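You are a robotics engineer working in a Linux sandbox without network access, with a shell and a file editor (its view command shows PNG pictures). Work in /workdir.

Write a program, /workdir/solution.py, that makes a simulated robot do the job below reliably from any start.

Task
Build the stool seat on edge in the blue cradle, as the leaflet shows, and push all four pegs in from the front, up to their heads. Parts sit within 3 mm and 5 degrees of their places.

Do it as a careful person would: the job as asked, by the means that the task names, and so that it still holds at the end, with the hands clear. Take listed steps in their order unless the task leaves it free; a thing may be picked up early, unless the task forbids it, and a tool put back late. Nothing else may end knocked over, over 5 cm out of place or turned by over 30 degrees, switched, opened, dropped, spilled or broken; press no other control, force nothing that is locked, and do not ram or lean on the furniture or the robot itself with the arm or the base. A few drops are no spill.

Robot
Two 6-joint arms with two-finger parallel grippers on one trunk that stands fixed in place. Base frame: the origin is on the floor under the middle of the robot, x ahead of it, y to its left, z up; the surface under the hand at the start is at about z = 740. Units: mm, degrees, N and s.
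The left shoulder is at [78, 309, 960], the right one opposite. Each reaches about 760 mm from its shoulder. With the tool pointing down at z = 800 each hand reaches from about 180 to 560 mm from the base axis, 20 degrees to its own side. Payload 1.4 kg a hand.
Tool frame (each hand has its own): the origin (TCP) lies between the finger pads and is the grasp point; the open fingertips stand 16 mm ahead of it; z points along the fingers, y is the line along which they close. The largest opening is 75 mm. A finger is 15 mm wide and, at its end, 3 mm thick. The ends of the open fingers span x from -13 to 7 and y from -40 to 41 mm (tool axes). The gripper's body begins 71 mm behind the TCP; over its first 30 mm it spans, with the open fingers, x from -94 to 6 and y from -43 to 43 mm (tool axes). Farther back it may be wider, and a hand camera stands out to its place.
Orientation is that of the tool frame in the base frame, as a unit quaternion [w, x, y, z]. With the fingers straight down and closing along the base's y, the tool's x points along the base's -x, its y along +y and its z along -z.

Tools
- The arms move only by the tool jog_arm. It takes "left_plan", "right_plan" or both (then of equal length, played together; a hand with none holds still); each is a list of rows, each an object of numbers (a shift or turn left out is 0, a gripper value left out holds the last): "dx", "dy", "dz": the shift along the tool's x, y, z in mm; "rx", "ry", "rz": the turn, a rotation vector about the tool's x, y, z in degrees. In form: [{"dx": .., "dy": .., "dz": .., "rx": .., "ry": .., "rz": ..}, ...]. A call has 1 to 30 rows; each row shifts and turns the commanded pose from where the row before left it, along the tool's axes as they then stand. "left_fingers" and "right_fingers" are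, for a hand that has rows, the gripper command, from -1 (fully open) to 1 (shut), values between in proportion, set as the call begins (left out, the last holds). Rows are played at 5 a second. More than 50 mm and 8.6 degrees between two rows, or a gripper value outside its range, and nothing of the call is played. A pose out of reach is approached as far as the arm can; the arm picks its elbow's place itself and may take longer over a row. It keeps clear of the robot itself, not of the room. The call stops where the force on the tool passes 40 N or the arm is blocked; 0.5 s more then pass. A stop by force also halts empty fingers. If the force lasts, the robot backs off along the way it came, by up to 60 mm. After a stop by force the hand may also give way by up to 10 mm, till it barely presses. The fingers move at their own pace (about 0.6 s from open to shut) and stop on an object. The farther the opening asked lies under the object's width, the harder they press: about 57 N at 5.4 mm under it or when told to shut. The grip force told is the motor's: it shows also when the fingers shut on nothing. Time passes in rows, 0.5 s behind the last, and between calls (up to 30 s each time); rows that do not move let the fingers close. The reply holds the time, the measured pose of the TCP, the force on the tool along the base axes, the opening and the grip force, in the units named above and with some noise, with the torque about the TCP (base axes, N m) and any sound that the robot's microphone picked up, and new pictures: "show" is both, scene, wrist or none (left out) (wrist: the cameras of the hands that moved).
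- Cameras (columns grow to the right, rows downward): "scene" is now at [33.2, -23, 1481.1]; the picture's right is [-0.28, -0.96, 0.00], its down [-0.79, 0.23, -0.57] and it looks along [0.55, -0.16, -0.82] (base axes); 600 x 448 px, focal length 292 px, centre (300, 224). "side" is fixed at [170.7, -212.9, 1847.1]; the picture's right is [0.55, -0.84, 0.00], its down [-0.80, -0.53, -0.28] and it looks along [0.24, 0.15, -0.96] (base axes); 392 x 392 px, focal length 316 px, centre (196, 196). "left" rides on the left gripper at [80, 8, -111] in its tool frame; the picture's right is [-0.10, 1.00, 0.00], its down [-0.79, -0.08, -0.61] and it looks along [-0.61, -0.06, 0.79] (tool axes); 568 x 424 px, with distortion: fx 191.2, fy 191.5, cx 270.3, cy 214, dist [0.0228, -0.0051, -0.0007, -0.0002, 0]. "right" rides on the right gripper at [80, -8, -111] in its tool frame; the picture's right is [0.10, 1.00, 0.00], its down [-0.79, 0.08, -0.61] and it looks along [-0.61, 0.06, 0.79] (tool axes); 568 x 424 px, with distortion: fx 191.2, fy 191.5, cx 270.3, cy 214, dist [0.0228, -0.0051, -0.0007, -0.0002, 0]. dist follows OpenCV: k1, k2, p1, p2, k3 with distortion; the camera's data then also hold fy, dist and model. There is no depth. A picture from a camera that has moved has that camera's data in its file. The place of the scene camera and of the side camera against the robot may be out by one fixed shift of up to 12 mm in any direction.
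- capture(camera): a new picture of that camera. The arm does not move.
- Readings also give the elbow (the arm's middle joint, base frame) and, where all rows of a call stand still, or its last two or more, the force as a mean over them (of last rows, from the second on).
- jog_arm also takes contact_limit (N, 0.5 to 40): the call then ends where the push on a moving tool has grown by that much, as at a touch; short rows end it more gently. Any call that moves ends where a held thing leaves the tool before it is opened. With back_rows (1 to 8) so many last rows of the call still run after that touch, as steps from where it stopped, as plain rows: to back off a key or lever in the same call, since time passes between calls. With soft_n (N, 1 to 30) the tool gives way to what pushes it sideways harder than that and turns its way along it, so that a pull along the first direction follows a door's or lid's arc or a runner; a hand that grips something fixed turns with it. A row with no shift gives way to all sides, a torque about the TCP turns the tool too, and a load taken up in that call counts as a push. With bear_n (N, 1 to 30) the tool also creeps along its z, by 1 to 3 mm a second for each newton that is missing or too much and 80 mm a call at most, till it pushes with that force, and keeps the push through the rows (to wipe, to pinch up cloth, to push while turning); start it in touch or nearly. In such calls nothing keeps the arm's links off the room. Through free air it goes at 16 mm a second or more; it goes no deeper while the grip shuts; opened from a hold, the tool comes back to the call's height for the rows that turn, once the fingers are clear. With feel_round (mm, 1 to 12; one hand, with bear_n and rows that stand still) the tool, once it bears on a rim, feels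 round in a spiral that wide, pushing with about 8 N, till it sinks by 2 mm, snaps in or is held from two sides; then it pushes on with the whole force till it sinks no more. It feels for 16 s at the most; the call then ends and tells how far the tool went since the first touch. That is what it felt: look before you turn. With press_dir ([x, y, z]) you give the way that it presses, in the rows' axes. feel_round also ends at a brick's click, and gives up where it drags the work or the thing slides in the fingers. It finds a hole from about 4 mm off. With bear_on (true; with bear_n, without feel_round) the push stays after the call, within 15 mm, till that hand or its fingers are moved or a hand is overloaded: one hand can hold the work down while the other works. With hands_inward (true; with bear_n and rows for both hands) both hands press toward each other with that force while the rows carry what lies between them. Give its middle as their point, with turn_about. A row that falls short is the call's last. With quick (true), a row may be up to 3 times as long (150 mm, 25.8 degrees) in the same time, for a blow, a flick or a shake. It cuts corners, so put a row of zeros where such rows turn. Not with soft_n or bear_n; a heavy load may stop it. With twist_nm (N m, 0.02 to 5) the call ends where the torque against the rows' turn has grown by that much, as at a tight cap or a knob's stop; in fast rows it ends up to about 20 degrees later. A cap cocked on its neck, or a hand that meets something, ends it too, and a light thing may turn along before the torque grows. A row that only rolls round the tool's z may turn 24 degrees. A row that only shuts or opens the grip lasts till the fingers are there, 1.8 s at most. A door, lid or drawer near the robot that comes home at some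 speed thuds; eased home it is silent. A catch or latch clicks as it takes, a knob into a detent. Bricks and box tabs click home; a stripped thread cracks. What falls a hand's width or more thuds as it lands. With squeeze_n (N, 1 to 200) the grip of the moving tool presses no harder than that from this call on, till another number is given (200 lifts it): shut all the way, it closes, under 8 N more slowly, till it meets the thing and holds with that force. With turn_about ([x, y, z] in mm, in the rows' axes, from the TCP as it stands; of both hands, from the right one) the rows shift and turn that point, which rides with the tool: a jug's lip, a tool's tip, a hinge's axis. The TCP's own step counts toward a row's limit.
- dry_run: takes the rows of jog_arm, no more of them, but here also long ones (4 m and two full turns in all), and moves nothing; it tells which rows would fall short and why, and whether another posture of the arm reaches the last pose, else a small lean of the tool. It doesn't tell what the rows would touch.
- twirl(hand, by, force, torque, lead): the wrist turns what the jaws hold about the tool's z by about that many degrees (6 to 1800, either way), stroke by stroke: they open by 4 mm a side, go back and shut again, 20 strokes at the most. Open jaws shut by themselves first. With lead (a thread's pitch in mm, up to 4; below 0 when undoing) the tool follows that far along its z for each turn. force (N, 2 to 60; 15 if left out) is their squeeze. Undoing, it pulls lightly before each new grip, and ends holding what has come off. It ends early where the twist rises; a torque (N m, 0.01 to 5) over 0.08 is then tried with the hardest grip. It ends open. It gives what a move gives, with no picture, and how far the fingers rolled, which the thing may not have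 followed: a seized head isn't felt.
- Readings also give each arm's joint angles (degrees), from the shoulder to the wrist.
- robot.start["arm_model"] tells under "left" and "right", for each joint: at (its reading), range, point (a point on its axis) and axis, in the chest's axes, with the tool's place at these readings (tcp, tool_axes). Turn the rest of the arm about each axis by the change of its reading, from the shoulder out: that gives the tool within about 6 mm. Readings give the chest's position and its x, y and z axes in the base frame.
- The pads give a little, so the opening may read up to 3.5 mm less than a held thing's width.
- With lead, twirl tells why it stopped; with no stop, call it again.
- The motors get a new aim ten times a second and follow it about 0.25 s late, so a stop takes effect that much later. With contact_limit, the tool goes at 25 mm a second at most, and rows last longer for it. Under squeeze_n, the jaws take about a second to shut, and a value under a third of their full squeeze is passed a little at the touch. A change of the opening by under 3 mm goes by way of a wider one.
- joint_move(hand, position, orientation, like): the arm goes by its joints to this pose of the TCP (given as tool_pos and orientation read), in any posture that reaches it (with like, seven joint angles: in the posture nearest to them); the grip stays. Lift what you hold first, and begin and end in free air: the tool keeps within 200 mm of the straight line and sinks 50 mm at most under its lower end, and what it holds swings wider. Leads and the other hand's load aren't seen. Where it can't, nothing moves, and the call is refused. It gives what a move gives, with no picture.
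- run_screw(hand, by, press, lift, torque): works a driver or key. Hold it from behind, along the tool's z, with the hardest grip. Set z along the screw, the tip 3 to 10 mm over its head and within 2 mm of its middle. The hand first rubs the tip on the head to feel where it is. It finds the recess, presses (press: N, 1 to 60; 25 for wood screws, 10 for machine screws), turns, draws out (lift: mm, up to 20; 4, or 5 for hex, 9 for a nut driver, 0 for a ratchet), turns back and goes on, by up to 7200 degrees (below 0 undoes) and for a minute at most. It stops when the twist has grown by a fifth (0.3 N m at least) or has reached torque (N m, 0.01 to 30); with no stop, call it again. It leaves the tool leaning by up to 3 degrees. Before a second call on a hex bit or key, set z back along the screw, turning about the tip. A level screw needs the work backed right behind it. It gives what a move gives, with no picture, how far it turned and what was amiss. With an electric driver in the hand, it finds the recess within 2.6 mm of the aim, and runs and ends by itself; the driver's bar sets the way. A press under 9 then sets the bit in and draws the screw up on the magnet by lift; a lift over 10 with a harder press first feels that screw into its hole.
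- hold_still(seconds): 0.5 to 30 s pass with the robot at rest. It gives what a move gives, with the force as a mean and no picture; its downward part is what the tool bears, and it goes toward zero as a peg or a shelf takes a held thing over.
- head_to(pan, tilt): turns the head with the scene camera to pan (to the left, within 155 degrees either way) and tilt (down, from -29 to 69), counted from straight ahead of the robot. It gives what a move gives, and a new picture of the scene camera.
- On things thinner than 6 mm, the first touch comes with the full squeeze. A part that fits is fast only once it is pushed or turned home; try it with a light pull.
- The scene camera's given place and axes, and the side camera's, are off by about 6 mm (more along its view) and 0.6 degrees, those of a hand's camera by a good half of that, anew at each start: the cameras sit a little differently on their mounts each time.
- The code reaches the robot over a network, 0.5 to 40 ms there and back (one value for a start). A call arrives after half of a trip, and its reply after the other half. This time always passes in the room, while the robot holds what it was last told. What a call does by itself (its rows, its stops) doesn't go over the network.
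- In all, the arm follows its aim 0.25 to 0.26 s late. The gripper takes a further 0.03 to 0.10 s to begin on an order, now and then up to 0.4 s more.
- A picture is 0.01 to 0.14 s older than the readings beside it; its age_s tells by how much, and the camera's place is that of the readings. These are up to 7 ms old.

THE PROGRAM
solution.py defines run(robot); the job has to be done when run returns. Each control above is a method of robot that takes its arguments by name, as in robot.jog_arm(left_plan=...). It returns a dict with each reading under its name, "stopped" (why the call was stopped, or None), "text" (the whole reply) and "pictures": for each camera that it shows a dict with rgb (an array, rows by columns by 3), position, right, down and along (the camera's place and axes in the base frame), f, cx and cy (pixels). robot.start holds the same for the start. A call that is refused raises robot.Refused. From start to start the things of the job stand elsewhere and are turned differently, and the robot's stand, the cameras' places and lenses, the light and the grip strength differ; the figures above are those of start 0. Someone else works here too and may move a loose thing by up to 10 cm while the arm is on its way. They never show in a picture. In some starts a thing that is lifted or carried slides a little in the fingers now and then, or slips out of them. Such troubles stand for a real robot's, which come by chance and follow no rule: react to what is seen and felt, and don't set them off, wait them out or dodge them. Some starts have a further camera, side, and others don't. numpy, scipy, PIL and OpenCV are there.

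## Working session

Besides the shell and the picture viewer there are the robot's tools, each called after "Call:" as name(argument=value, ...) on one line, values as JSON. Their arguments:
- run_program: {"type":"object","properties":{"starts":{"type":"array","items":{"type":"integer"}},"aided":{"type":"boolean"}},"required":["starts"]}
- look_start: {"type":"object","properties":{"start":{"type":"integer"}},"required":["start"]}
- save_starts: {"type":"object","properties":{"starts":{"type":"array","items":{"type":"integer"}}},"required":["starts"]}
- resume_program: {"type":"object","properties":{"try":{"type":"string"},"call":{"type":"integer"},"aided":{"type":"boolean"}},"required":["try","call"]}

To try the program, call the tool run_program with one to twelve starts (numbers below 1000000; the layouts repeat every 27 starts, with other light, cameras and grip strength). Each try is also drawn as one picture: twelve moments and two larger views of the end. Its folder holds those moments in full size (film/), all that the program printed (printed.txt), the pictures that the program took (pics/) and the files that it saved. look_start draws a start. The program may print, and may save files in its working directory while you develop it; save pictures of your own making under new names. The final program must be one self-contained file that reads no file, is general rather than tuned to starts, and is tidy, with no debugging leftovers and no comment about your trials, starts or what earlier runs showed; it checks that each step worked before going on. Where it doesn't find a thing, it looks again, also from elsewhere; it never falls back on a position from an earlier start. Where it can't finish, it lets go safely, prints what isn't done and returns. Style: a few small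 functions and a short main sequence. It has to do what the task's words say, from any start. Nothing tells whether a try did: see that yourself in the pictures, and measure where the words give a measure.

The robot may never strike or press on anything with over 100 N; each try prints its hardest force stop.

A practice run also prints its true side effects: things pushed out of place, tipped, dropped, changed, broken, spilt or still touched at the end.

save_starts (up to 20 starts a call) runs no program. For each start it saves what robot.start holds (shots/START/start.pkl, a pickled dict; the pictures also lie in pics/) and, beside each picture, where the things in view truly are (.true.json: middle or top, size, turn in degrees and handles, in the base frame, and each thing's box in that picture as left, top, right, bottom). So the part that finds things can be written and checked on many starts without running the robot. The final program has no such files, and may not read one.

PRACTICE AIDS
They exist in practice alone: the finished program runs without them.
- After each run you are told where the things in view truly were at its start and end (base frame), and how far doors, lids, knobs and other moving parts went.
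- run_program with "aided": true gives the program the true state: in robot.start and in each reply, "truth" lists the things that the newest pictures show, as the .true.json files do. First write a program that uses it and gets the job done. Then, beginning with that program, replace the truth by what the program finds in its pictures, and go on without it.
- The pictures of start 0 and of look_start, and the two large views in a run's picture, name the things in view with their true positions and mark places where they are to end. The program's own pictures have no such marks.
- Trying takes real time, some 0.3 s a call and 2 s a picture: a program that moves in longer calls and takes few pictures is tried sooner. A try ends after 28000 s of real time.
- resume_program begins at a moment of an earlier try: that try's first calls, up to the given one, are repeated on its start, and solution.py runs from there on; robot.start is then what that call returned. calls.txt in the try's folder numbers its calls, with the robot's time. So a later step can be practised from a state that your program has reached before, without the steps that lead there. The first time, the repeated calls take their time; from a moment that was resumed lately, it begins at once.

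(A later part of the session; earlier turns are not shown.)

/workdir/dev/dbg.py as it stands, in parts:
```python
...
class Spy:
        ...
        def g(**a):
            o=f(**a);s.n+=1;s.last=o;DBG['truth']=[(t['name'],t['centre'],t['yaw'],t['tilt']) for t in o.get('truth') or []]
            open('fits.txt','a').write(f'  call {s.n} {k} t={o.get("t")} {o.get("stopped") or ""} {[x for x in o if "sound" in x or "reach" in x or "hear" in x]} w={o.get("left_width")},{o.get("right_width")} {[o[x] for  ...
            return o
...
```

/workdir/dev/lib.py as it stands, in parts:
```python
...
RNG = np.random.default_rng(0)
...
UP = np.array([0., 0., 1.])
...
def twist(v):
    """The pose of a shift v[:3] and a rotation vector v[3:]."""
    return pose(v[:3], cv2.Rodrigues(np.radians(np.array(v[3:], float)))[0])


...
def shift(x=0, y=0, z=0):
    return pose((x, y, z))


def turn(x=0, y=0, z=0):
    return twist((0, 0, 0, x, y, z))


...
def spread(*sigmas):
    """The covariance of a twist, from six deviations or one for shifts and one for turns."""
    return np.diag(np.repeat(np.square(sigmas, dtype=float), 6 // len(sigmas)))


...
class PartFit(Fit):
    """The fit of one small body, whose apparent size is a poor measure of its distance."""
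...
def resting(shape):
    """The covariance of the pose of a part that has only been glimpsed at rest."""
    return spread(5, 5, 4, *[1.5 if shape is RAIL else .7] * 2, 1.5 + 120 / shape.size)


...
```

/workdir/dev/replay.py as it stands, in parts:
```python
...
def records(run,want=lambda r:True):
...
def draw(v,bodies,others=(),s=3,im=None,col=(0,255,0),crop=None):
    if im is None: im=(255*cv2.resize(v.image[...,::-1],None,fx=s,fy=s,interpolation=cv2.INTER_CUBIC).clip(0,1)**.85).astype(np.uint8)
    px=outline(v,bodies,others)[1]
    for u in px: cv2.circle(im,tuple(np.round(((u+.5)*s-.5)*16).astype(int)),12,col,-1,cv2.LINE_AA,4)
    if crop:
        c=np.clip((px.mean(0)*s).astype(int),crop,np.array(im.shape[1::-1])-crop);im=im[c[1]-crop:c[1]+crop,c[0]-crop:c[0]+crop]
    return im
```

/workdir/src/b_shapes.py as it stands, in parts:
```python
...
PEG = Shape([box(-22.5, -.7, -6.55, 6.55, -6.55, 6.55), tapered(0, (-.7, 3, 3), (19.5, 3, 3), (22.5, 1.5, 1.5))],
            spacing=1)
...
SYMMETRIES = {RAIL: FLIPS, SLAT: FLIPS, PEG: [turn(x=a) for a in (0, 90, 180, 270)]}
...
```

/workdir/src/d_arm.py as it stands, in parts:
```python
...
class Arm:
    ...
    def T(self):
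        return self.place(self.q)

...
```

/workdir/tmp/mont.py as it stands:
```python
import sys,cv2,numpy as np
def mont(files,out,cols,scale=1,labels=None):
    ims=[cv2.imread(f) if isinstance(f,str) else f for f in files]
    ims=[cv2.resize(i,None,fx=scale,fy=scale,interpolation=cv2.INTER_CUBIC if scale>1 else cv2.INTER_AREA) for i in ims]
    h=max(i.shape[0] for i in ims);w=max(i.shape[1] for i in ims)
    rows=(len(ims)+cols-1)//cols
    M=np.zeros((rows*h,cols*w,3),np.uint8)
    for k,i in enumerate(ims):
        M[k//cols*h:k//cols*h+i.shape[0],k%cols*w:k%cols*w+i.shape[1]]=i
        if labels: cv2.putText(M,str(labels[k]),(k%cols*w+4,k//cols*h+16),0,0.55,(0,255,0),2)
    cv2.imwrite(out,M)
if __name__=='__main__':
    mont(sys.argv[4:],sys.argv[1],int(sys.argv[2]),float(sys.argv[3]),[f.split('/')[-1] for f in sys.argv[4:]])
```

```bash
cd /workdir; export OMP_NUM_THREADS=1 OPENBLAS_NUM_THREADS=1; cat dev/replay.py; grep -n "sight\|!!\|^##\|survey\|pick " runs/066_start269/fits.txt | tail -50; cat src/g_grasps.py | head -90
```

```text
import sys,pickle,time; sys.path[:0]=['/workdir/dev','/workdir/tmp']
import lib
from lib import *
from mont import mont
np.set_printoptions(suppress=True,precision=2,linewidth=200)
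SH=dict(RAIL=RAIL,SLAT=SLAT,PEG=PEG,CRADLE=CRADLE,SOCKET=SOCKET,PALM=PALM,F0=FINGERS[0],F1=FINGERS[1])
def loadall(f):
    out=[];h=open(f,'rb')
    while True:
        try: out.append(pickle.load(h))
        except EOFError: return out
def records(run,want=lambda r:True):
    raw={};out=[]
    for r in loadall(f'/workdir/runs/{run}/views.pkl'):
        if 'jpg' in r: raw[r['n']]=r['jpg']
        if not want(r): continue
        T=r['T'];v=View(dict(rgb=cv2.imdecode(raw[r['n']],1),position=T[:3,3],right=T[:3,0],down=T[:3,1],along=T[:3,2],f=r['focal'][0],fy=r['focal'][1],cx=r['centre'][0],cy=r['centre'][1],dist=r['dist']))
        r['names']=[n for n,T in r['bodies']];r['run']=run
        for k in('bodies','others','blockers'): r[k]=[(SH[n],T) for n,T in r[k] if n]
        v.blockers=r['blockers'];r['view']=v;out.append(r)
    return out
def draw(v,bodies,others=(),s=3,im=None,col=(0,255,0),crop=None):
    if im is None: im=(255*cv2.resize(v.image[...,::-1],None,fx=s,fy=s,interpolation=cv2.INTER_CUBIC).clip(0,1)**.85).astype(np.uint8)
    px=outline(v,bodies,others)[1]
    for u in px: cv2.circle(im,tuple(np.round(((u+.5)*s-.5)*16).astype(int)),12,col,-1,cv2.LINE_AA,4)
    if crop:
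        c=np.clip((px.mean(0)*s).astype(int),crop,np.array(im.shape[1::-1])-crop);im=im[c[1]-crop:c[1]+crop,c[0]-crop:c[0]+crop]
    return im
930:## left peg of the top rail 6.197445299917277
965:## right peg of the top rail None
967:pick 1.2 right [ 558.48 -115.94  755.54] [-20.5   0.   12.    0.  135.    0. ]
978:sight True 0.65 [ 559.22 -115.03  755.21] [3.49 0.45 2.79 0.95 0.75 0.68]
985:sight True 0.28 [ 558.86 -116.38  755.44] [2.54 0.25 1.19 0.88 0.59 0.59]
992:sight True 0.23 [ 557.26 -117.2   756.49] [2.25 0.26 0.5  0.83 0.6  0.61]
1086:## right peg of the top rail 4.679033539525747
1121:## left peg of the bottom rail None
1123:pick 2.5 left [431.62 320.88 755.54] [-20.5   0.   12.    0.  135.    0. ]
1132:sight True 0.72 [433.2  319.89 756.1 ] [3.2  0.17 2.59 0.89 0.7  0.53]
1138:sight True 0.57 [432.77 319.86 757.41] [2.49 0.19 1.22 0.83 0.52 0.48]
1144:sight True 0.17 [431.48 320.43 758.23] [2.23 0.23 0.55 0.79 0.56 0.55]
1229:## left peg of the bottom rail 4.8994184020500064
1265:## right peg of the bottom rail None
1267:pick 3.7 right [426.99 -58.7  755.35] [-20.5   0.   12.    0.  135.    0. ]
1278:sight True 0.24 [430.42 -57.68 753.95] [1.62 1.95 3.04 1.06 1.06 1.15]
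1284:sight False 0.15 [430.42 -57.68 753.95] [1.62 1.95 3.04 1.06 1.06 1.15]
1285:!! Traceback (most recent call last):
1301:## right peg of the bottom rail None
1331:pick 4.0 right [427.41 -57.74 753.02] [-20.5   0.   12.5   0.  142.    0. ]
1338:sight False 0.11 [427.41 -57.74 753.02] [5.3  5.3  3.42 1.06 1.05 6.53]
1339:!! Traceback (most recent call last):
1355:## right peg of the bottom rail None
1384:pick 1.1 right [431.05 -54.64 756.  ] [-20.5   0.   12.    0.  135.    0. ]
1391:sight False 0.39 [431.05 -54.64 756.  ] [7.35 7.35 4.65 0.94 0.94 9.15]
1392:!! Traceback (most recent call last):
1408:## right peg of the bottom rail None
1437:pick 3.5 right [426.29 -58.33 754.75] [-20.5   0.   12.5   0.  142.    0. ]
1444:sight False 0.19 [426.29 -58.33 754.75] [5.35 5.3  3.79 1.06 1.06 6.52]
1445:!! Traceback (most recent call last):
1461:## right peg of the bottom rail None
1491:pick 3.4 right [427.15 -57.77 754.35] [-20.5   0.   12.5   0.  142.    0. ]
1498:sight False 0.13 [427.15 -57.77 754.35] [5.36 5.21 3.92 1.07 1.07 6.53]
1499:!! Traceback (most recent call last):
1515:## right peg of the bottom rail None
1545:pick 3.7 right [426.79 -58.46 753.83] [-20.5   0.   12.5   0.  142.    0. ]
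1553:sight False 0.11 [426.79 -58.46 753.83] [5.18 5.78 3.67 0.99 0.99 6.61]
1554:!! Traceback (most recent call last):
1570:## right peg of the bottom rail None
1600:pick 3.9 right [426.14 -55.8  755.04] [-20.5   0.   12.    0.  135.    0. ]
1608:sight False 0.26 [426.14 -55.8  755.04] [5.21 5.15 4.09 1.07 1.06 6.51]
1609:!! Traceback (most recent call last):
1625:## right peg of the bottom rail None
1655:pick 3.6 right [426.68 -56.88 755.74] [-20.5   0.   12.    0.  135.    0. ]
1663:sight False 0.33 [426.68 -56.88 755.74] [5.3  5.06 4.11 1.07 1.07 6.52]
1664:!! Traceback (most recent call last):
1680:## right peg of the bottom rail None
1710:pick 3.1 right [427.37 -58.27 756.17] [-20.5   0.   12.    0.  135.    0. ]
1718:sight False 0.3 [427.37 -58.27 756.17] [5.11 5.22 4.1  1.07 1.05 6.51]
1719:!! Traceback (most recent call last):


# ---------------------------------------------------------------- choosing grasps

STANDBY = 22  # how far before its opening a part is first looked at
AWKWARD = 2.5  # a strain that is worth a hand-over


class Grasp:
    """A pose T of the tool in a part's axes, the width it holds, how little it is liked and its opening before."""

    def __init__(self, T, width, cost, gape=None):
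        self.T, self.width, self.cost, self.gape = T, width, cost, gape or min(OPEN, width + 26)


def leaning(back, up, lean):
    """The tool at a point of the x-z plane, closing along y, its fingers leaning from down toward +x."""
    return shift(-back, 0, up) @ turn(y=180 - lean)


# A peg can't be picked up in these grasps, only be taken from the other hand.
FLAT = [Grasp(leaning(21.5, 7.5, lean), 14, 9, 40) for lean in (62, 64)]
GRASPS = {
    RAIL: [Grasp(side @ leaning(back, up - max(lean - 40, 0) / 10, lean), width,
                 abs(lean - 20) / 30 + abs(back - 5) / 30 + (width > 24))
           for side, width, up in ((turn(z=90), 24, 5), (turn(y=90) @ turn(z=90), 30, 6))
           for lean in (-20, 0, 20, 35, 48, 60, 70) for back in (-55, -20, 0, 20, 55)],
    SLAT: [Grasp(leaning(back, up - 109, lean), 54, abs(lean - 68) / 10 + abs(up - 86) / 20 + abs(back - 4) / 5)
           for lean, up in ((68, 86), (63, 84), (68, 96), (74, 98), (80, 122)) for back in (4, 8, 12.5)],
    PEG: [Grasp(T, 14, cost + (48 - gape) / 10, gape) for gape in (48, 35, 25) for T, cost in
          [(leaning(20.5, up, lean), abs(lean - 45) / 8) for lean, up in ((45, 12), (38, 12.5), (52, 11), (25, 13))]
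          + [(shift(x=-11.5) @ turn(z=heading) @ leaning(lean / 3.5, 12, lean), 4)
             for heading, lean in ((0, 0), (0, 20), (180, 0), (180, 25), (180, 45))]]
    + [Grasp(turn(z=90 * s) @ leaning(lean / 3.5, 12, lean), 45, 7, 62)  # by its ends
       for s in SIDES for lean in (0, 20, 40)]
    + [Grasp(leaning(-11.5, 10.5, 0), 6, 8, 32), Grasp(leaning(-17, 14.5, -30), 6, 8, 32)]  # by its shaft
    + FLAT,
}


def way_in(part_T, grasp, shape):
    """The direction in which the open hand comes up to a part."""
    if shape is SLAT and abs(part_T[2, 2]) > .7:
        return (part_T @ grasp.T)[:3, 2]
    return -UP


def way_out(bench, joint, T):
    """The shift that takes the hand at T off the part that it has put into a joint."""
    return -60 * T[:3, 2] if joint in SLATS else -50 * bench.way(joint)


def strain(room, T, offsets, width):
    """How awkward the tool's pose T is, together with these shifts of it; infinite where it can't be."""
    q, worst = None, 0
    for offset in [np.zeros(3), *offsets]:
        q = room.arm.reach(shift(*offset) @ T, q)
        gap = -1 if q is None else room.clearance(q, width, load=False)
        if gap < 0 or room.arm.intrusion(q - room.arm.errors[OFFSET]) > room.slack:
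            return np.inf
        worst = max(worst, max(0, 25 - room.arm.leeway(q)) / 10 + max(0, 55 - q[2], q[2] - 140) / 10 + max(0, 3 - gap) / 3)
    return worst


def least(options):
    """The cheapest of some (cost, ...) options, or None if all are impossible."""
    best = min(options, key=lambda option: option[0], default=None)
    return best if best and best[0] < np.inf else None


def stand_off(room, T, way, back, width):
    """A free pose about so far before T along the way; where the wrist is cramped, one that is higher and steeper."""
    poses = [shift(*back * (raised * UP - share * way)) @ T @ turn(y=raised * back / 3)
             for share, raised in ((1, 0), (.7, 0), (.7, .5), (.5, 0), (.5, .5))]
    best = least((strain(room, P, [], width) + number / 2, P) for number, P in enumerate(poses))


def picks(bench, part, arm, grasps):
    """For each grasp that can pick the part up: its strain and the fitting one of the part's like poses."""
    foot = apply(inv(bench.cradle.T) @ part.T, part.shape.points)[:, 2].min()
    room = Room(bench, arm, floor=min(BOARD, foot), alone=True)

    def effort(T, grasp):
        way = way_in(T, grasp, part.shape)
        cost = strain(room, T @ grasp.T, (-12 * way, 45 * UP), grasp.gape)
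        return np.inf if cost < np.inf and stand_off(room, T @ grasp.T, way, 90, grasp.gape) is None else cost

    found = {grasp: least((effort(T, grasp), T) for T in part.T @ SYMMETRIES[part.shape] if (T @ grasp.T)[2, 2] < -.03)
             for grasp in grasps}
```

```bash
cd /workdir; export OMP_NUM_THREADS=1 OPENBLAS_NUM_THREADS=1; cat > tmp/pg3.py <<'E'
import sys,glob; sys.path[:0]=['/workdir/dev','/workdir/tmp']
from replay import *
def tilt(r,n=8):
    v=r['view'];T=r['bodies'][0][1];F=shift(*T[:3,3]-r['twist'][:3]);T0=F@inv(twist(r['twist']))@inv(F)@T
    axis=np.cross(UP,T0[:3,0])
    pitch=np.r_[0,0,0,5*axis]
    cov=resting(PEG)+np.outer(pitch,pitch)
    t=time.time();fs=[]
    for p in (-22,-12,12,22):
        T1=shift(z=-abs(p)/6)@F@turn(*p*axis)@inv(F)@T0
        fs+=[PartFit(v,PEG,T1,shift(*T1[:3,3]),cov,r['others'],400,s) for s in RNG.normal(size=(n,6))]
    fs.sort(key=lambda f:-f.quality);f=fs[0]
    return f"{r['run']} {r['n']} w{r['w']:.0f} {r['q']:.2f} -> w{f.weight:.0f} {[round(float(g.quality),2) for g in fs[:3]]} {f.T[:3,3].round(1)} pitch {np.degrees(np.arcsin(f.T[2,0])):.0f} yaw {np.degrees(np.arctan2(f.T[1,0],f.T[0,0])):.0f} {time.time()-t:.1f}s",f
ims=[]
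for r in records('066_start269',lambda r:r['what']=='part' and r['n']>=164):
    s,f=tilt(r);print(s,flush=True)
    if len(ims)<6: ims+=[np.hstack([draw(r['view'],[(PEG,f.raw)],r['others'],s=4,crop=150,col=c) for c in [(0,255,0)]])]
cv2.imwrite('/workdir/tmp/m.png',np.vstack([np.hstack(ims[:3]),np.hstack(ims[3:6])]))
E
python3 tmp/pg3.py
```

```text
066_start269 164 w33 0.53 -> w28 [0.65, 0.65, 0.65] [429.9 -57.6 751.4] pitch -18 yaw 117 1.7s
066_start269 165 w32 0.41 -> w27 [0.68, 0.67, 0.67] [434.  -59.8 749.6] pitch -23 yaw 108 1.5s
066_start269 170 w33 0.34 -> w32 [0.66, 0.64, 0.54] [426.4 -53.9 746.8] pitch -18 yaw 116 1.6s
066_start269 175 w38 0.48 -> w32 [0.61, 0.61, 0.61] [432.2 -58.9 752.4] pitch -19 yaw 104 1.2s
066_start269 180 w36 0.35 -> w33 [0.63, 0.49, 0.44] [430.3 -58.1 752.1] pitch -19 yaw 117 1.2s
066_start269 185 w34 0.32 -> w33 [0.65, 0.65, 0.65] [429.4 -57.5 751. ] pitch -18 yaw 116 1.2s
066_start269 190 w32 0.33 -> w32 [0.64, 0.6, 0.55] [426.9 -54.6 747.6] pitch -18 yaw 116 1.2s
066_start269 195 w37 0.38 -> w35 [0.59, 0.59, 0.59] [429.  -57.6 750.1] pitch -18 yaw 117 1.2s
066_start269 200 w36 0.35 -> w34 [0.61, 0.61, 0.61] [428.3 -56.3 749.1] pitch -18 yaw 117 1.3s
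066_start269 205 w37 0.38 -> w34 [0.57, 0.57, 0.56] [428.9 -57.2 749.9] pitch -18 yaw 116 1.2s
```

View /workdir/tmp/m.png

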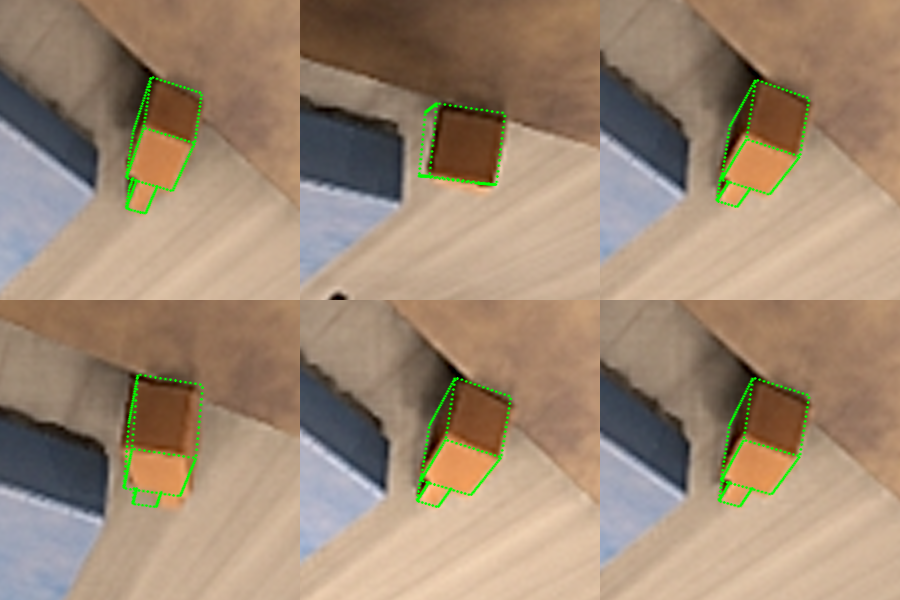

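```bash
cd /workdir; export OMP_NUM_THREADS=1 OPENBLAS_NUM_THREADS=1; cat > tmp/pg4.py <<'E'
import sys,glob; sys.path[:0]=['/workdir/dev','/workdir/tmp']
from replay import *
def tilt(r,n=10):
    v=r['view'];T=r['bodies'][0][1];F=shift(*T[:3,3]-r['twist'][:3]);T0=F@inv(twist(r['twist']))@inv(F)@T
    T0=max(T0@SYMMETRIES[PEG],key=lambda T:T[2,2])
    cov=spread(5,5,4,4,4,7)
    t=time.time();fs=[]
    for p in (-18,0,18):
        T1=shift(z=-abs(p)/6)@T0@turn(y=p)
        fs+=[PartFit(v,PEG,T1,shift(*T1[:3,3]),cov,r['others'],400,s) for s in RNG.normal(size=(n,6))]
    fs=[f for f in fs if f.weight>.7*r['w']]
    fs.sort(key=lambda f:-f.quality);f=fs[0]
    return f"{r['run']} {r['n']} d{norm((v.T-T0)[:3,3]):.0f} w{r['w']:.0f} {r['q']:.2f} -> w{f.weight:.0f} {[round(float(g.quality),2) for g in fs[:3]]} {(f.T-T0)[:3,3].round(1)} pitch {np.degrees(np.arcsin(f.T[2,0])):.0f} roll {np.degrees(np.arcsin(f.T[2,1])):.0f} yaw {np.degrees(np.arctan2(f.T[1,0],f.T[0,0])):.0f} ({np.degrees(np.arctan2(T0[1,0],T0[0,0])):.0f}) {time.time()-t:.1f}s",f
if sys.argv[1]=='a':
    for r in records('066_start269',lambda r:r['what']=='part' and r['n']>=164): print(tilt(r)[0],flush=True)
    pat='/workdir/runs/06[12]_*'
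else: pat='/workdir/runs/06[56]_*'
for d in sorted(glob.glob(pat)):
    run=d.split('/')[-1]
    if run=='066_start269': continue
    for r in records(run,lambda r:r['what']=='part' and r['bodies'][0][0]=='PEG' and r['q']<.6 and r['w']>15 and r['bodies'][0][1][2,3]<775 and 165<norm((r['T']-r['bodies'][0][1])[:3,3])<260): print(tilt(r)[0],flush=True)
E
(timeout 200 python3 tmp/pg4.py a > tmp/pg4a.txt 2>&1 &  timeout 200 python3 tmp/pg4.py b > tmp/pg4b.txt 2>&1; wait); cat tmp/pg4a.txt tmp/pg4b.txt
```

```text
066_start269 164 d237 w33 0.53 -> w28 [0.78, 0.78, 0.78] [ 2.5  1.1 -4.1] pitch -18 roll 5 yaw 117 (128) 1.5s
066_start269 165 d178 w32 0.41 -> w27 [0.85, 0.85, 0.85] [ 1.4 -1.8 -2.8] pitch -18 roll 6 yaw 113 (114) 1.4s
066_start269 170 d221 w33 0.34 -> w32 [0.78, 0.78, 0.78] [ 1.6  0.8 -2.7] pitch -18 roll 5 yaw 116 (129) 1.5s
066_start269 175 d201 w38 0.48 -> w35 [0.64, 0.64, 0.64] [ 0.8 -0.6 -6.3] pitch -19 roll 3 yaw 107 (107) 1.5s
066_start269 180 d212 w36 0.35 -> w32 [0.77, 0.77, 0.77] [ 2.3  1.7 -4.7] pitch -18 roll 5 yaw 117 (130) 1.2s
066_start269 185 d214 w34 0.32 -> w31 [0.78, 0.78, 0.78] [ 1.8  0.7 -3.9] pitch -18 roll 5 yaw 117 (128) 1.1s
066_start269 190 d218 w32 0.33 -> w32 [0.79, 0.78, 0.78] [ 2.6  1.  -2.9] pitch -18 roll 5 yaw 116 (129) 1.7s
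066_start269 195 d207 w37 0.38 -> w33 [0.71, 0.71, 0.71] [ 2.6 -1.6 -4.9] pitch -18 roll 5 yaw 117 (125) 1.9s
066_start269 200 d209 w36 0.35 -> w34 [0.72, 0.72, 0.72] [ 3.1 -1.4 -4.5] pitch -18 roll 5 yaw 116 (125) 1.9s
066_start269 205 d203 w37 0.38 -> w33 [0.71, 0.71, 0.71] [ 2.7 -0.6 -4.5] pitch -18 roll 6 yaw 116 (124) 1.8s
061_start110 172 d170 w37 0.22 -> w30 [0.31, 0.31, 0.31] [-0.7  2.1 -4.5] pitch -17 roll 0 yaw 1 (3) 1.0s
061_start115 86 d167 w38 0.15 -> w29 [0.25, 0.25, 0.25] [ 0.4 -1.7 -4.8] pitch -20 roll 0 yaw 1 (-0) 1.3s
061_start116 97 d172 w26 0.49 -> w29 [0.81, 0.81, 0.81] [-1.3 -3.6 -1. ] pitch -1 roll 1 yaw 1 (-0) 1.0s
061_start165 86 d203 w45 0.29 -> w45 [0.82, 0.68, 0.67] [-16.6  -6.7  -6. ] pitch 2 roll -1 yaw -45 (-46) 1.1s
062_start123 115 d168 w37 0.22 -> w29 [0.33, 0.33, 0.33] [ 0.2 -1.6 -2.5] pitch -18 roll 0 yaw -18 (-19) 1.1s
062_start123 140 d167 w37 0.41 -> w41 [0.81, 0.81, 0.81] [ 0.2  4.2 -0.3] pitch 2 roll -0 yaw 1 (1) 1.0s
062_start123 146 d170 w35 0.39 -> w37 [0.79, 0.79, 0.79] [-0.6  3.9 -0.8] pitch 2 roll 0 yaw 1 (0) 1.0s
062_start130 88 d175 w33 0.26 -> w27 [0.37, 0.34, 0.34] [-2.3  2.7 -8.2] pitch -20 roll -0 yaw -5 (-3) 1.1s
062_start134 106 d166 w24 0.51 -> w23 [0.79, 0.79, 0.79] [ 0.3 -3.2 -7.7] pitch -15 roll 1 yaw 1 (-1) 1.0s
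062_start136 108 d171 w35 0.24 -> w33 [0.36, 0.36, 0.36] [ 1.2 -2.1  1.8] pitch -2 roll 1 yaw -12 (-13) 1.5s
062_start219 147 d179 w39 0.24 -> w42 [0.26, 0.26, 0.26] [-0.9  0.2  0.7] pitch -2 roll 1 yaw -41 (-42) 1.5s
062_start246 242 d177 w33 0.45 -> w33 [0.86, 0.86, 0.86] [-4.8  1.1 -0.3] pitch -1 roll 0 yaw 64 (64) 1.2s
062_start246 248 d178 w33 0.46 -> w33 [0.84, 0.84, 0.84] [-5.2  1.7  0.2] pitch -1 roll 0 yaw 63 (64) 1.1s
062_start246 254 d178 w36 0.37 -> w33 [0.84, 0.83, 0.83] [-4.8  1.4  2.5] pitch -1 roll 0 yaw 63 (64) 1.0s
065_start252 186 d167 w40 0.22 -> w30 [0.36, 0.36, 0.36] [-0.8 -1.7 -1.9] pitch -17 roll 0 yaw -4 (-4) 1.6s
065_start255 157 d182 w40 0.29 -> w42 [0.6, 0.6, 0.6] [ 0.3 -3.6  1.2] pitch 0 roll 2 yaw -0 (-0) 1.8s
065_start258 112 d173 w38 0.60 -> w35 [0.7, 0.7, 0.7] [ 0.8 -3.1 -0.1] pitch 2 roll -1 yaw -20 (-18) 1.5s
066_start266 111 d193 w40 0.29 -> w44 [0.33, 0.32, 0.3] [-2.8  6.9 -1.7] pitch 2 roll 1 yaw -12 (-11) 1.6s
066_start273 133 d235 w30 0.56 -> w30 [0.8, 0.8, 0.8] [-2.3 -3.   0.4] pitch -2 roll 1 yaw -43 (-28) 1.7s
066_start273 134 d188 w36 0.57 -> w36 [0.84, 0.84, 0.83] [-1.  -0.7 -0.6] pitch 1 roll 0 yaw -44 (-39) 1.8s
```

```bash
cd /workdir; cat src/d_arm.py; grep -n "reach far" -B40 runs/066_start273/fits.txt | grep -v "^--" | head -120
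```

```text
# ---------------------------------------------------------------- the arms

OPEN, EMPTY = 75, 2.5  # the widest opening, and one that is narrower than any part
DRAG = np.array([.47, 1.4, 1.08, 1.3, 1.05, .87])  # how far each joint trails its aim, to begin with
SPRINGS = np.array([40, 40, 40, 5, 5, 5])  # the joints' stiffness in N m per radian
UNSURE = .6  # the share of a surprise that is put down to the motors' aim, while that is poorly known
RUN_UP = .8  # a joint stops repeatably only after this much travel in one direction
RUN_INS = 18, 12, 7  # and the tool only after a run; the longest one within reach is taken

# An arm's errors: per joint an offset, a backlash, a sag and a passing error; a shift of its base;
# a twist of its tool.
OFFSET, BACKLASH, SAG, PASSING, BASE, TOOL = (slice(a, b) for a, b in
                                              ((0, 6), (6, 12), (12, 18), (18, 24), (24, 27), (27, 33)))
ERROR_SIZES = np.r_[[1.5, 2, 2, 2.5, 2, 3], [.25] * 6, [.7] * 6, [.1, .12, .12, .25, .25, .25], [8] * 3, [1] * 3, [.4] * 3]


def finger_points():
    points = []
    for z in (16, 11, 5, -2, -10, -20, -31, -43, -55, -68):
        x0, x1, thick = (np.interp(-z, -FINGER_SECTIONS[:, 0], column) for column in FINGER_SECTIONS.T[1:])
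        points += [(x, y, z) for x in np.linspace(x0, x1, int((x1 - x0) / 11) + 2) for y in (0, thick)]
    return np.array(points)


# The hand as balls (x, y, z, radius): palm, motor and the camera's rod.
FINGER_POINTS = finger_points()
HAND_BALLS = np.array([(x, y, -86, 18) for x in (-80, -56, -32, -8) for y in (-30, -10, 10, 30)]
                      + [(-44, 0, -120, 35), (-44, 0, -155, 30), (10, 0, -130, 10), (35, 0, -130, 10), (60, 0, -125, 10)])
# The robot's own body as boxes: pedestal, plate, a margin before it, the head's pole and the arms' feet.
TRUNK = np.array([[(-200, -205, 0), (154, 205, 805)], [(-200, -425, 805), (156, 425, 882)],
                  [(0, -425, 835), (168, 425, 862)], [(-200, -90, 882), (55, 90, 1600)],
                  [(0, 240, 882), (120, 360, 1000)], [(0, -360, 882), (120, -240, 1000)]])
BERTH = 37  # the robot does not take a hand's camera nearer to its pedestal and plate


def hand_bodies(T, width):
    return [(PALM, T), *((finger, T @ shift(y=s * width / 2)) for s, finger in zip(SIDES, FINGERS))]


def with_radius(points, radius):
    return np.c_[points, np.full(len(points), radius)]


def eased(path):
    """The path without its first point, and slowing down at its end."""
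    path = list(path)
    for k in range(2):
        if np.abs(path[-1] - path[-2]).max() > .6:
            path.insert(-1, .3 * path[-2] + .7 * path[-1])
    return path[1:]


class Arm:
    """One arm. Joint angles q and poses are true ones, as far as its errors have been learned."""

    def __init__(self, robot, name):
        self.robot, self.name = robot, name
        start, model = robot.start, robot.start['arm_model'][name]
        chest = pose(start['chest position'], Rotation.from_matrix(np.transpose(start['chest axes'])).as_matrix())
        self.used = np.diff(model['range'])[:, 0] > 0
        self.zero, self.limits, pivots, axes = (np.array(model[key])[self.used] for key in ('at', 'range', 'point', 'axis'))
        self.pivots, self.axes = apply(chest, pivots), axes @ chest[:3, :3].T / norm(axes, axis=1)[:, None]
        self.screws = np.zeros((6, 4, 4))
        self.screws[:, :3, :3] = np.cross(np.eye(3), self.axes[:, None])
        self.screws[:, :3, 3] = np.cross(self.pivots, self.axes)
        self.rest = chest @ pose(model['tcp'], Rotation.from_matrix(np.transpose(model['tool_axes'])).as_matrix())
        self.errors, self.cov = np.zeros(len(ERROR_SIZES)), np.diag(ERROR_SIZES ** 2)
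        self.side, self.bias, self.drag = np.zeros(6), np.zeros(6), DRAG.copy()
        self.read(start)
        self.aim, self.unsure = self.reading.copy(), UNSURE
        self.mount = inv(self.chain(self.reading)[0]) @ View(start['pictures'][name]).T
        self.lens, self.berth = self.mount[:3, 3], BERTH  # where the robot takes its camera to be, and how far from its body
        self.held, self.grip, self.grip_cov = None, EYE, None  # the part in the hand, and its pose in the tool's axes
        self.way_out = None  # the shift that takes the hand clear of what it works on

    def chain(self, q):
        """The tool's pose, the joints' pivots, and the tool's twist (own axes) per degree of each joint."""
        angles = np.radians(q - self.zero)[:, None, None]
        turns = EYE + np.sin(angles) * self.screws + (1 - np.cos(angles)) * (self.screws @ self.screws)
        links = np.array(list(itertools.accumulate(turns, np.matmul)))
        T = links[-1] @ self.rest
        pivots = (links[:, :3, :3] @ self.pivots[..., None])[..., 0] + links[:, :3, 3]
        axes = (links[:, :3, :3] @ self.axes[..., None])[..., 0] @ T[:3, :3]
        return T, pivots, np.hstack([np.radians(np.cross(axes, (T[:3, 3] - pivots) @ T[:3, :3])), axes]).T

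    def invert(self, goal, q):
        """The joint angles nearest to q for that pose of the bare chain, and by how much they miss it."""
        scale = np.array([1, 1, 1, 3, 3, 3])
        for _ in range(25):
            T, _, J = self.chain(q)
            step = inv(T) @ goal
            miss = np.r_[step[:3, 3], np.degrees(cv2.Rodrigues(step[:3, :3])[0][:, 0])] * scale
            J = J * scale[:, None]
            change = solve(J.T @ J + .01 * np.eye(6), J.T @ miss)
            before, q = q, np.clip(q + change / max(1, np.abs(change).max() / 25), *self.limits.T)
            if np.abs(q - before).max() < 1e-3:
                break
        return q, norm(miss)

    def read(self, reply):
        w, *xyz = reply[self.name + '_orientation']
        T = pose(reply[self.name + '_tool_pos'], Rotation.from_quat([*xyz, w]).as_matrix())
        rounded = np.array(reply[self.name + '_joint angles'])[self.used]
        rough, _, J = self.chain(rounded)
        self.reading = rounded + solve(J.T @ J + 10 * np.eye(6), J.T @ untwist(inv(rough) @ T))
        self.width = reply[self.name + '_width']

    def burden(self, q):
        """A measure of the hand's weight on each joint."""
        T, _, J = self.chain(q)
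        return T[2, :3] @ (J[:3] + np.radians(np.cross(J[3:].T, [-40, 0, -90])).T) / 5

    def error_terms(self, q):
        """The matrix that turns the error parameters into errors of the joint angles."""
        return np.hstack([np.eye(6), np.diag(self.side), np.diag(self.burden(q)), np.eye(6), np.zeros((6, 9))])

    def lead(self, q):
        """How far the motors must aim beyond where the joints are to stop; the shoulder drags more under a load."""
        burden = self.burden(q)
        return self.side * self.drag * np.r_[1, .2 + .64 * abs(burden[1]), np.ones(4)] + .14 * burden + self.bias

    @property
    def q(self):
        return self.reading + self.error_terms(self.reading) @ self.errors

    def place(self, q):
        return shift(*self.errors[BASE]) @ self.chain(q)[0] @ twist(self.errors[TOOL])

    @property
    def T(self):
        return self.place(self.q)

    def reach(self, T, near=None):
        """The joint angles for a pose of the tool, or None where it is out of reach."""
        goal = shift(*-self.errors[BASE]) @ T @ inv(twist(self.errors[TOOL]))
        if near is None:
            wrist, rest = (apply(P, (-44, 0, -170)) - self.pivots[0] for P in (goal, self.rest))
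            swing = np.degrees(np.arctan2(wrist[1], wrist[0]) - np.arctan2(rest[1], rest[0]))
            near = np.r_[self.zero[0] + swing * self.axes[0, 2], 20, 80, 20, 90, 0]
        q, miss = self.invert(goal, near)
        return q if miss < .3 and self.leeway(q) > 0 else None

    def leeway(self, q):
        """How far the joints are from their ends, from a stretched elbow and from a wrist right over the shoulder."""
        reading, radius = q - self.errors[OFFSET], norm((self.chain(q)[1][3] - self.pivots[0])[:2])
        ends = min(*reading - self.limits[:, 0], *self.limits[:, 1] - reading) - 2.5
        return min(ends, q[1] + 25, 2 * q[2] - 34, radius / 4 - 25)

    def sensitivity(self):
        """The tool's twist per unit of each error parameter."""
        T, _, J = self.chain(self.q)
        H = J @ self.error_terms(self.reading)
        H[:3, BASE], H[:, TOOL] = T[:3, :3].T, np.eye(6)
        return H

    def doubt(self):
        H = self.sensitivity()
        return H @ self.cov @ H.T

    def calibrate(self, fit):
        """Takes in a fit of fixed things that was made in the tool's frame with self.doubt()."""
        doubt = self.doubt()
        gain = self.cov @ self.sensitivity().T @ inv(doubt)
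        self.errors += gain @ untwist(inv(twist(fit.twist)))
        self.cov -= gain @ (doubt - fit.cov) @ gain.T

    def forget(self, share):
        """Lets the passing errors fade by that share, and the offsets drift a little."""
        keep = np.ones(len(self.errors))
        keep[PASSING] = 1 - share
        self.errors *= keep
        self.cov = self.cov * keep * keep[:, None] + np.diag((1 - keep ** 2) * ERROR_SIZES ** 2)
        self.cov[OFFSET, OFFSET] += .02 * share ** 2 * np.eye(6)

    def hand_balls(self, width, T, fine=False):
        """The hand at pose T as balls (x, y, z, radius)."""
        points = np.vstack([(FINGER_POINTS + (0, width / 2, 0)) * (1, s, 1) for s in SIDES])
        fingers = with_radius(points, 0) if fine else with_radius(points[::5], 6)
        balls = np.vstack([fingers, HAND_BALLS, [*self.mount[:3, 3] + (3, 0, -6), 20]])
        return np.c_[apply(T, balls[:, :3]), balls[:, 3]]

    def balls(self, q, width=None, load=True, fine=False):
        """The arm from the elbow on, its hand and its load as balls."""
        T, pivots = self.place(q), self.chain(q)[1] + self.errors[BASE]
        balls = [self.hand_balls(self.width if width is None else width, T, fine),
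                 with_radius(np.vstack([np.linspace(pivots[2], pivots[3], 6), pivots[4]]), 48)]
        if load and self.held:
            balls.append(with_radius(apply(T @ self.grip, self.held.shape.points[::5 if fine else 20]), 0))
        return np.vstack(balls)

    def intrusion(self, reading, berth=BERTH):
        """How much further ahead the camera would have to be to keep its berth from the robot's body."""
        lens = apply(self.chain(reading)[0], self.lens)
        aside = norm((lens - lens.clip(TRUNK[:2, 0], TRUNK[:2, 1]))[:, 1:], axis=1)
        near = aside < berth
        return max([0, *TRUNK[:2, 1, 0][near] + np.sqrt(berth ** 2 - aside[near] ** 2) - lens[0]])

    def shy(self, aim):
        """The aim, shifted ahead where its lead would take the camera too near the robot's body."""
        ahead = self.intrusion(aim, self.berth)
        return self.invert(shift(x=ahead) @ self.chain(aim)[0], aim)[0] if 0 < ahead < self.berth else aim

    def play(self, aims, **options):
        """Sends the motors through these joint aims."""
        path = [self.aim]
        for aim in np.clip(aims, *(self.limits + (.5, -.5)).T):
            step = untwist(inv(self.chain(path[-1])[0]) @ self.chain(aim)[0])
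            path += list(np.linspace(path[-1], aim, int(max(norm(step[:3]) / 45, norm(step[3:]) / 7.5)) + 2)[1:])
        for first in range(0, len(path) - 1, 30):
            piece = path[first:first + 31]
            steps = [untwist(inv(self.chain(a)[0]) @ self.chain(b)[0]) for a, b in zip(piece, piece[1:])]
            rows = [dict(zip(('dx', 'dy', 'dz', 'rx', 'ry', 'rz'), step.tolist())) for step in steps]
            reply = self.robot.jog_arm(**{self.name + '_plan': rows}, **options)
            self.read(reply)
            self.aim = piece[-1]
            short = any('out of reach' in key for key in reply)
            self.berth += 4 * ("the robot's body" in reply['text'])
            self.unsure = UNSURE if short or reply['stopped'] else self.unsure
            if reply['stopped'] or any('out of reach' in key for key in reply): log(reply['text'], self.aim, self.reading)  #dbg
            if reply['stopped'] or short and (np.abs(self.aim - self.reading) > DRAG + 3).any():
                self.aim, self.bias, self.side = self.reading.copy(), np.zeros(6), np.zeros(6)
                raise Setback(f"the {self.name} arm stopped: {reply['stopped'] or 'out of reach'}")
        if self.held and self.width < EMPTY:
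            raise Setback(f'the {self.name} hand has lost its part')

    def follow(self, path, free=True):
        """Moves through true joint angles, leading each joint by its drag. In free air that is learned."""
        aims, last, run = [], self.q, np.zeros(6)
        path = eased([last, *path])
        for q in path:
            side = np.where(np.abs(q - last) > .05, np.sign(q - last), self.side)
            run = np.where(side == self.side, run, 0) + np.abs(q - last)
            self.side, last = side, q
            aims.append(self.shy(q - self.error_terms(q) @ self.errors + self.lead(q)))
        travel = np.abs(path[-1] - self.q).max()
        self.play(aims + aims[-1:])
        jlog(self, path, run, free)  #dbg
        if free:
            surprise = (self.aim - self.reading - self.lead(path[-1])) * (run > .6)
            self.drag = np.clip(self.drag + .2 * surprise.clip(-1, 1) * self.side, .6 * DRAG, 1.4 * DRAG)
            if travel > 8:  # nothing was touched, so the motors' aim is not quite where it was thought to be
                self.aim, self.bias = self.aim - self.unsure * (surprise + self.bias), .25 * surprise.clip(-1, 1)
                self.unsure = max(.2, self.unsure / (1 + self.unsure))
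            else:
                self.bias = np.clip(self.bias + .3 * surprise, -.6, .6)
        self.forget(min(1, (.15 if free else .6) + travel / 20))

    def line(self, goal, step=12):
        """The joint path that takes the tool straight to the goal."""
        start, path = self.T, [self.q]
        change = untwist(inv(start) @ goal)
        count = int(max(norm(change[:3]) / step, norm(change[3:]) / 4)) + 1
        for k in range(count):
            path.append(self.reach(start @ twist(change * (k + 1) / count), path[-1]))
            if path[-1] is None:
                raise Setback(f'the {self.name} hand does not reach far enough')
        return path[1:]

    def leave(self):
        """Takes the hand out of what it works on, as far as it reaches with the elbow still bent. Tells if that is clear."""
        offset, self.way_out = self.way_out, None
        for share, bend in ((1, 35), (.8, 30), (.6, 0), (.4, 0)) if offset is not None else ():
            goal = shift(*share * offset) @ self.T
            q = self.reach(goal, self.q)
            if q is not None and q[2] > bend:
                self.follow(self.line(goal, 4), free=False)
                return share > .7
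        return offset is None

    def settle(self, goal, way, beyond=0):
        """Runs along the way to the goal, each joint with a run-up; and without a halt so far beyond, where it may touch."""
        for run in RUN_INS:
            q = self.reach(shift(*-run * way) @ goal, self.q)
            if q is not None and not self.intrusion(q - self.errors[OFFSET] + DRAG * np.sign(q - self.q), self.berth):
                break
        start = self.line(shift(*-run * way) @ goal)
        end = self.reach(goal, start[-1])
        if end is None:
            raise Setback(f'the {self.name} hand does not reach far enough')
        step = end - start[-1]
        side = np.where((np.abs(step) > .2) | (self.side == 0), np.copysign(1, step), self.side)
        run_up = np.linspace(end - side * np.maximum(np.abs(step), RUN_UP), end, 6)
        onward = np.linspace(end, end + step * (step * side > 0) * beyond / run, beyond // 3 + 1)[1:]
        self.follow([*start[:-1], run_up[0], *run_up, *onward], free=not beyond)

    def advance(self, goal):
        """Goes on to a goal close by, perhaps in contact, without turning a joint back by a mere trifle."""
        path = self.line(goal, 2.5)
        step = path[-1] - self.q
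        self.follow(np.where((step * self.side < 0) & (np.abs(step) < .3), self.q, path), free=False)

    def shove(self, force, point):
        """Presses briefly with a force at a point, leading each joint as far as its spring needs for that."""
        J, force = self.chain(self.q)[2], force @ self.T[:3, :3]
        torques = force @ np.degrees(J[:3]) + np.cross(apply(inv(self.T), point), force) @ J[3:]
        lead = np.degrees(torques / 1000 / SPRINGS)
        self.play([self.aim + share * lead for share in (.3, .6, 1, 1, .6, .3, 0, 0)])
        self.forget(.8)

    def relax(self):
        """Takes the strain out of the joints, so that the hand does not jump when it lets go."""
        self.side = np.zeros(6)
        self.play([self.reading + self.lead(self.q)] * 2)

    def fingers(self, width):
        self.play([self.aim] * 4, **{self.name + '_fingers': float(np.clip(1 - 2 * width / OPEN, -1, 1))})
1279-168 held q0.60 w16 [-0.1  0.2 -0.6  0.1  0.1 -0. ]
1280-     r [-29.7   1.   -0.   -0.3   0.2  -0.2] [29.7  0.9] sway [-0.6 -0.2 -0.2 -0.2]
1281-  call 419 jog_arm t=1058.5  [] w=12.9,75.1 
1282-     l e=[ 0.56 -0.65 -0.35  3.73  0.55 -0.56] side=[-1  1 -1  1 -1 -1] run=[ 1.3  6.7 13.7  6.8  1.2  1.1] -> [-6.5  6.6  0.2]
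1283-  call 420 jog_arm t=1059.2  [] w=12.9,75.1 
1284-169 fixed q0.65 w900 [ 0.2  0.2  0.1 -0.2 -0.  -0.2]
1285-169 near q0.84 w172 [-0.7 -0.5 -0.4 -0.   0.3 -0.2]
1286-  call 421 jog_arm t=1060.4  [] w=12.9,75.1 
1287-170 fixed q0.63 w324 [ 0.   0.1 -0.   0.   0.  -0. ]
1288-170 near q0.83 w42 [ 0.7  0.3  0.   0.1 -0.1 -0.1]
1289-169 held q0.79 w20 [ 0.   0.1  0.   0.1 -0.1 -0. ]
1290-     l [-23.3   1.4   0.4   1.5   1.6  -0.4] [23.3  1.3] sway [-0.  -0.5  0.5  0.3]
1291-170 held q0.57 w15 [-0.3  0.1  0.1  0.1  0.1  0. ]
1292-     r [-23.1   1.5   0.6   1.5   1.7  -0.4] [23.1  1.3] sway [-0.4 -0.2 -0.2 -0.1]
1293-  push 23.1 1 aside 1.3 [0.  0.  0.7] 
1294-  call 422 jog_arm t=1062.6  [] w=12.9,75.1 
1295-     l e=[-0.2   1.52 -2.86  1.09 -0.11  0.17] side=[-1  1 -1 -1 -1  1] run=[0.3 2.2 3.1 1.2 0.1 0.5] -> [ 2.3 -1.1 -0.5]
1296-  call 423 jog_arm t=1063.3  [] w=12.9,75.1 
1297-171 fixed q0.65 w878 [ 0.1  0.2 -0.7 -0.2  0.   0.1]
1298-171 near q0.81 w182 [-0.9 -0.5 -0.4  0.   0.5 -0.2]
1299-  call 424 jog_arm t=1064.4  [] w=12.9,75.1 
1300-172 fixed q0.63 w319 [ 0.1  0.1 -0.   0.  -0.  -0. ]
1301-172 near q0.81 w42 [ 0.7  0.3  0.   0.1 -0.1 -0. ]
1302-171 held q0.79 w20 [ 0.1  0.   0.   0.1 -0.1 -0.1]
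1303-     l [-12.1   0.6  -0.3  -0.6  -0.6   0.2] [12.1  0.7] sway [ 0.  -0.5  0.7  0.5]
1304-172 held q0.56 w11 [-0.2  0.2 -0.3  0.1  0.1  0. ]
1305-     r [-12.3   0.8   0.   -0.6  -0.5   0.1] [12.3  0.8] sway [-0.4 -0.3 -0.1 -0.1]
1306-  push 12.3 0 aside 0.8 [0.  0.  0.7] 
1307-!! Traceback (most recent call last):
1308-  File "solution.py", line 1719, in build
1309-    (press_home if joint in bench.built else insert)(bench, joint)
1310-    ~~~~~~~~~~~~~~~~~~~~~~~~~~~~~~~~~~~~~~~~~~~~~~~~^^^^^^^^^^^^^^
1311-  File "solution.py", line 1605, in insert
1312-    togo = push_in(bench, joint, arm, eyes, offset, togo)
1313-  File "solution.py", line 1566, in push_in
1314-    arm.advance(short_of(bench, joint, arm, max(togo - 8, joint.enough - 4), offset))
1315-    ~~~~~~~~~~~^^^^^^^^^^^^^^^^^^^^^^^^^^^^^^^^^^^^^^^^^^^^^^^^^^^^^^^^^^^^^^^^^^^^^^
1316-  File "solution.py", line 632, in advance
1317-    path = self.line(goal, 2.5)
1318-  File "solution.py", line 600, in line
1319:    raise Setback(f'the {self.name} hand does not reach far enough')
1320:<run_path>.Setback: the left hand does not reach far enough
```

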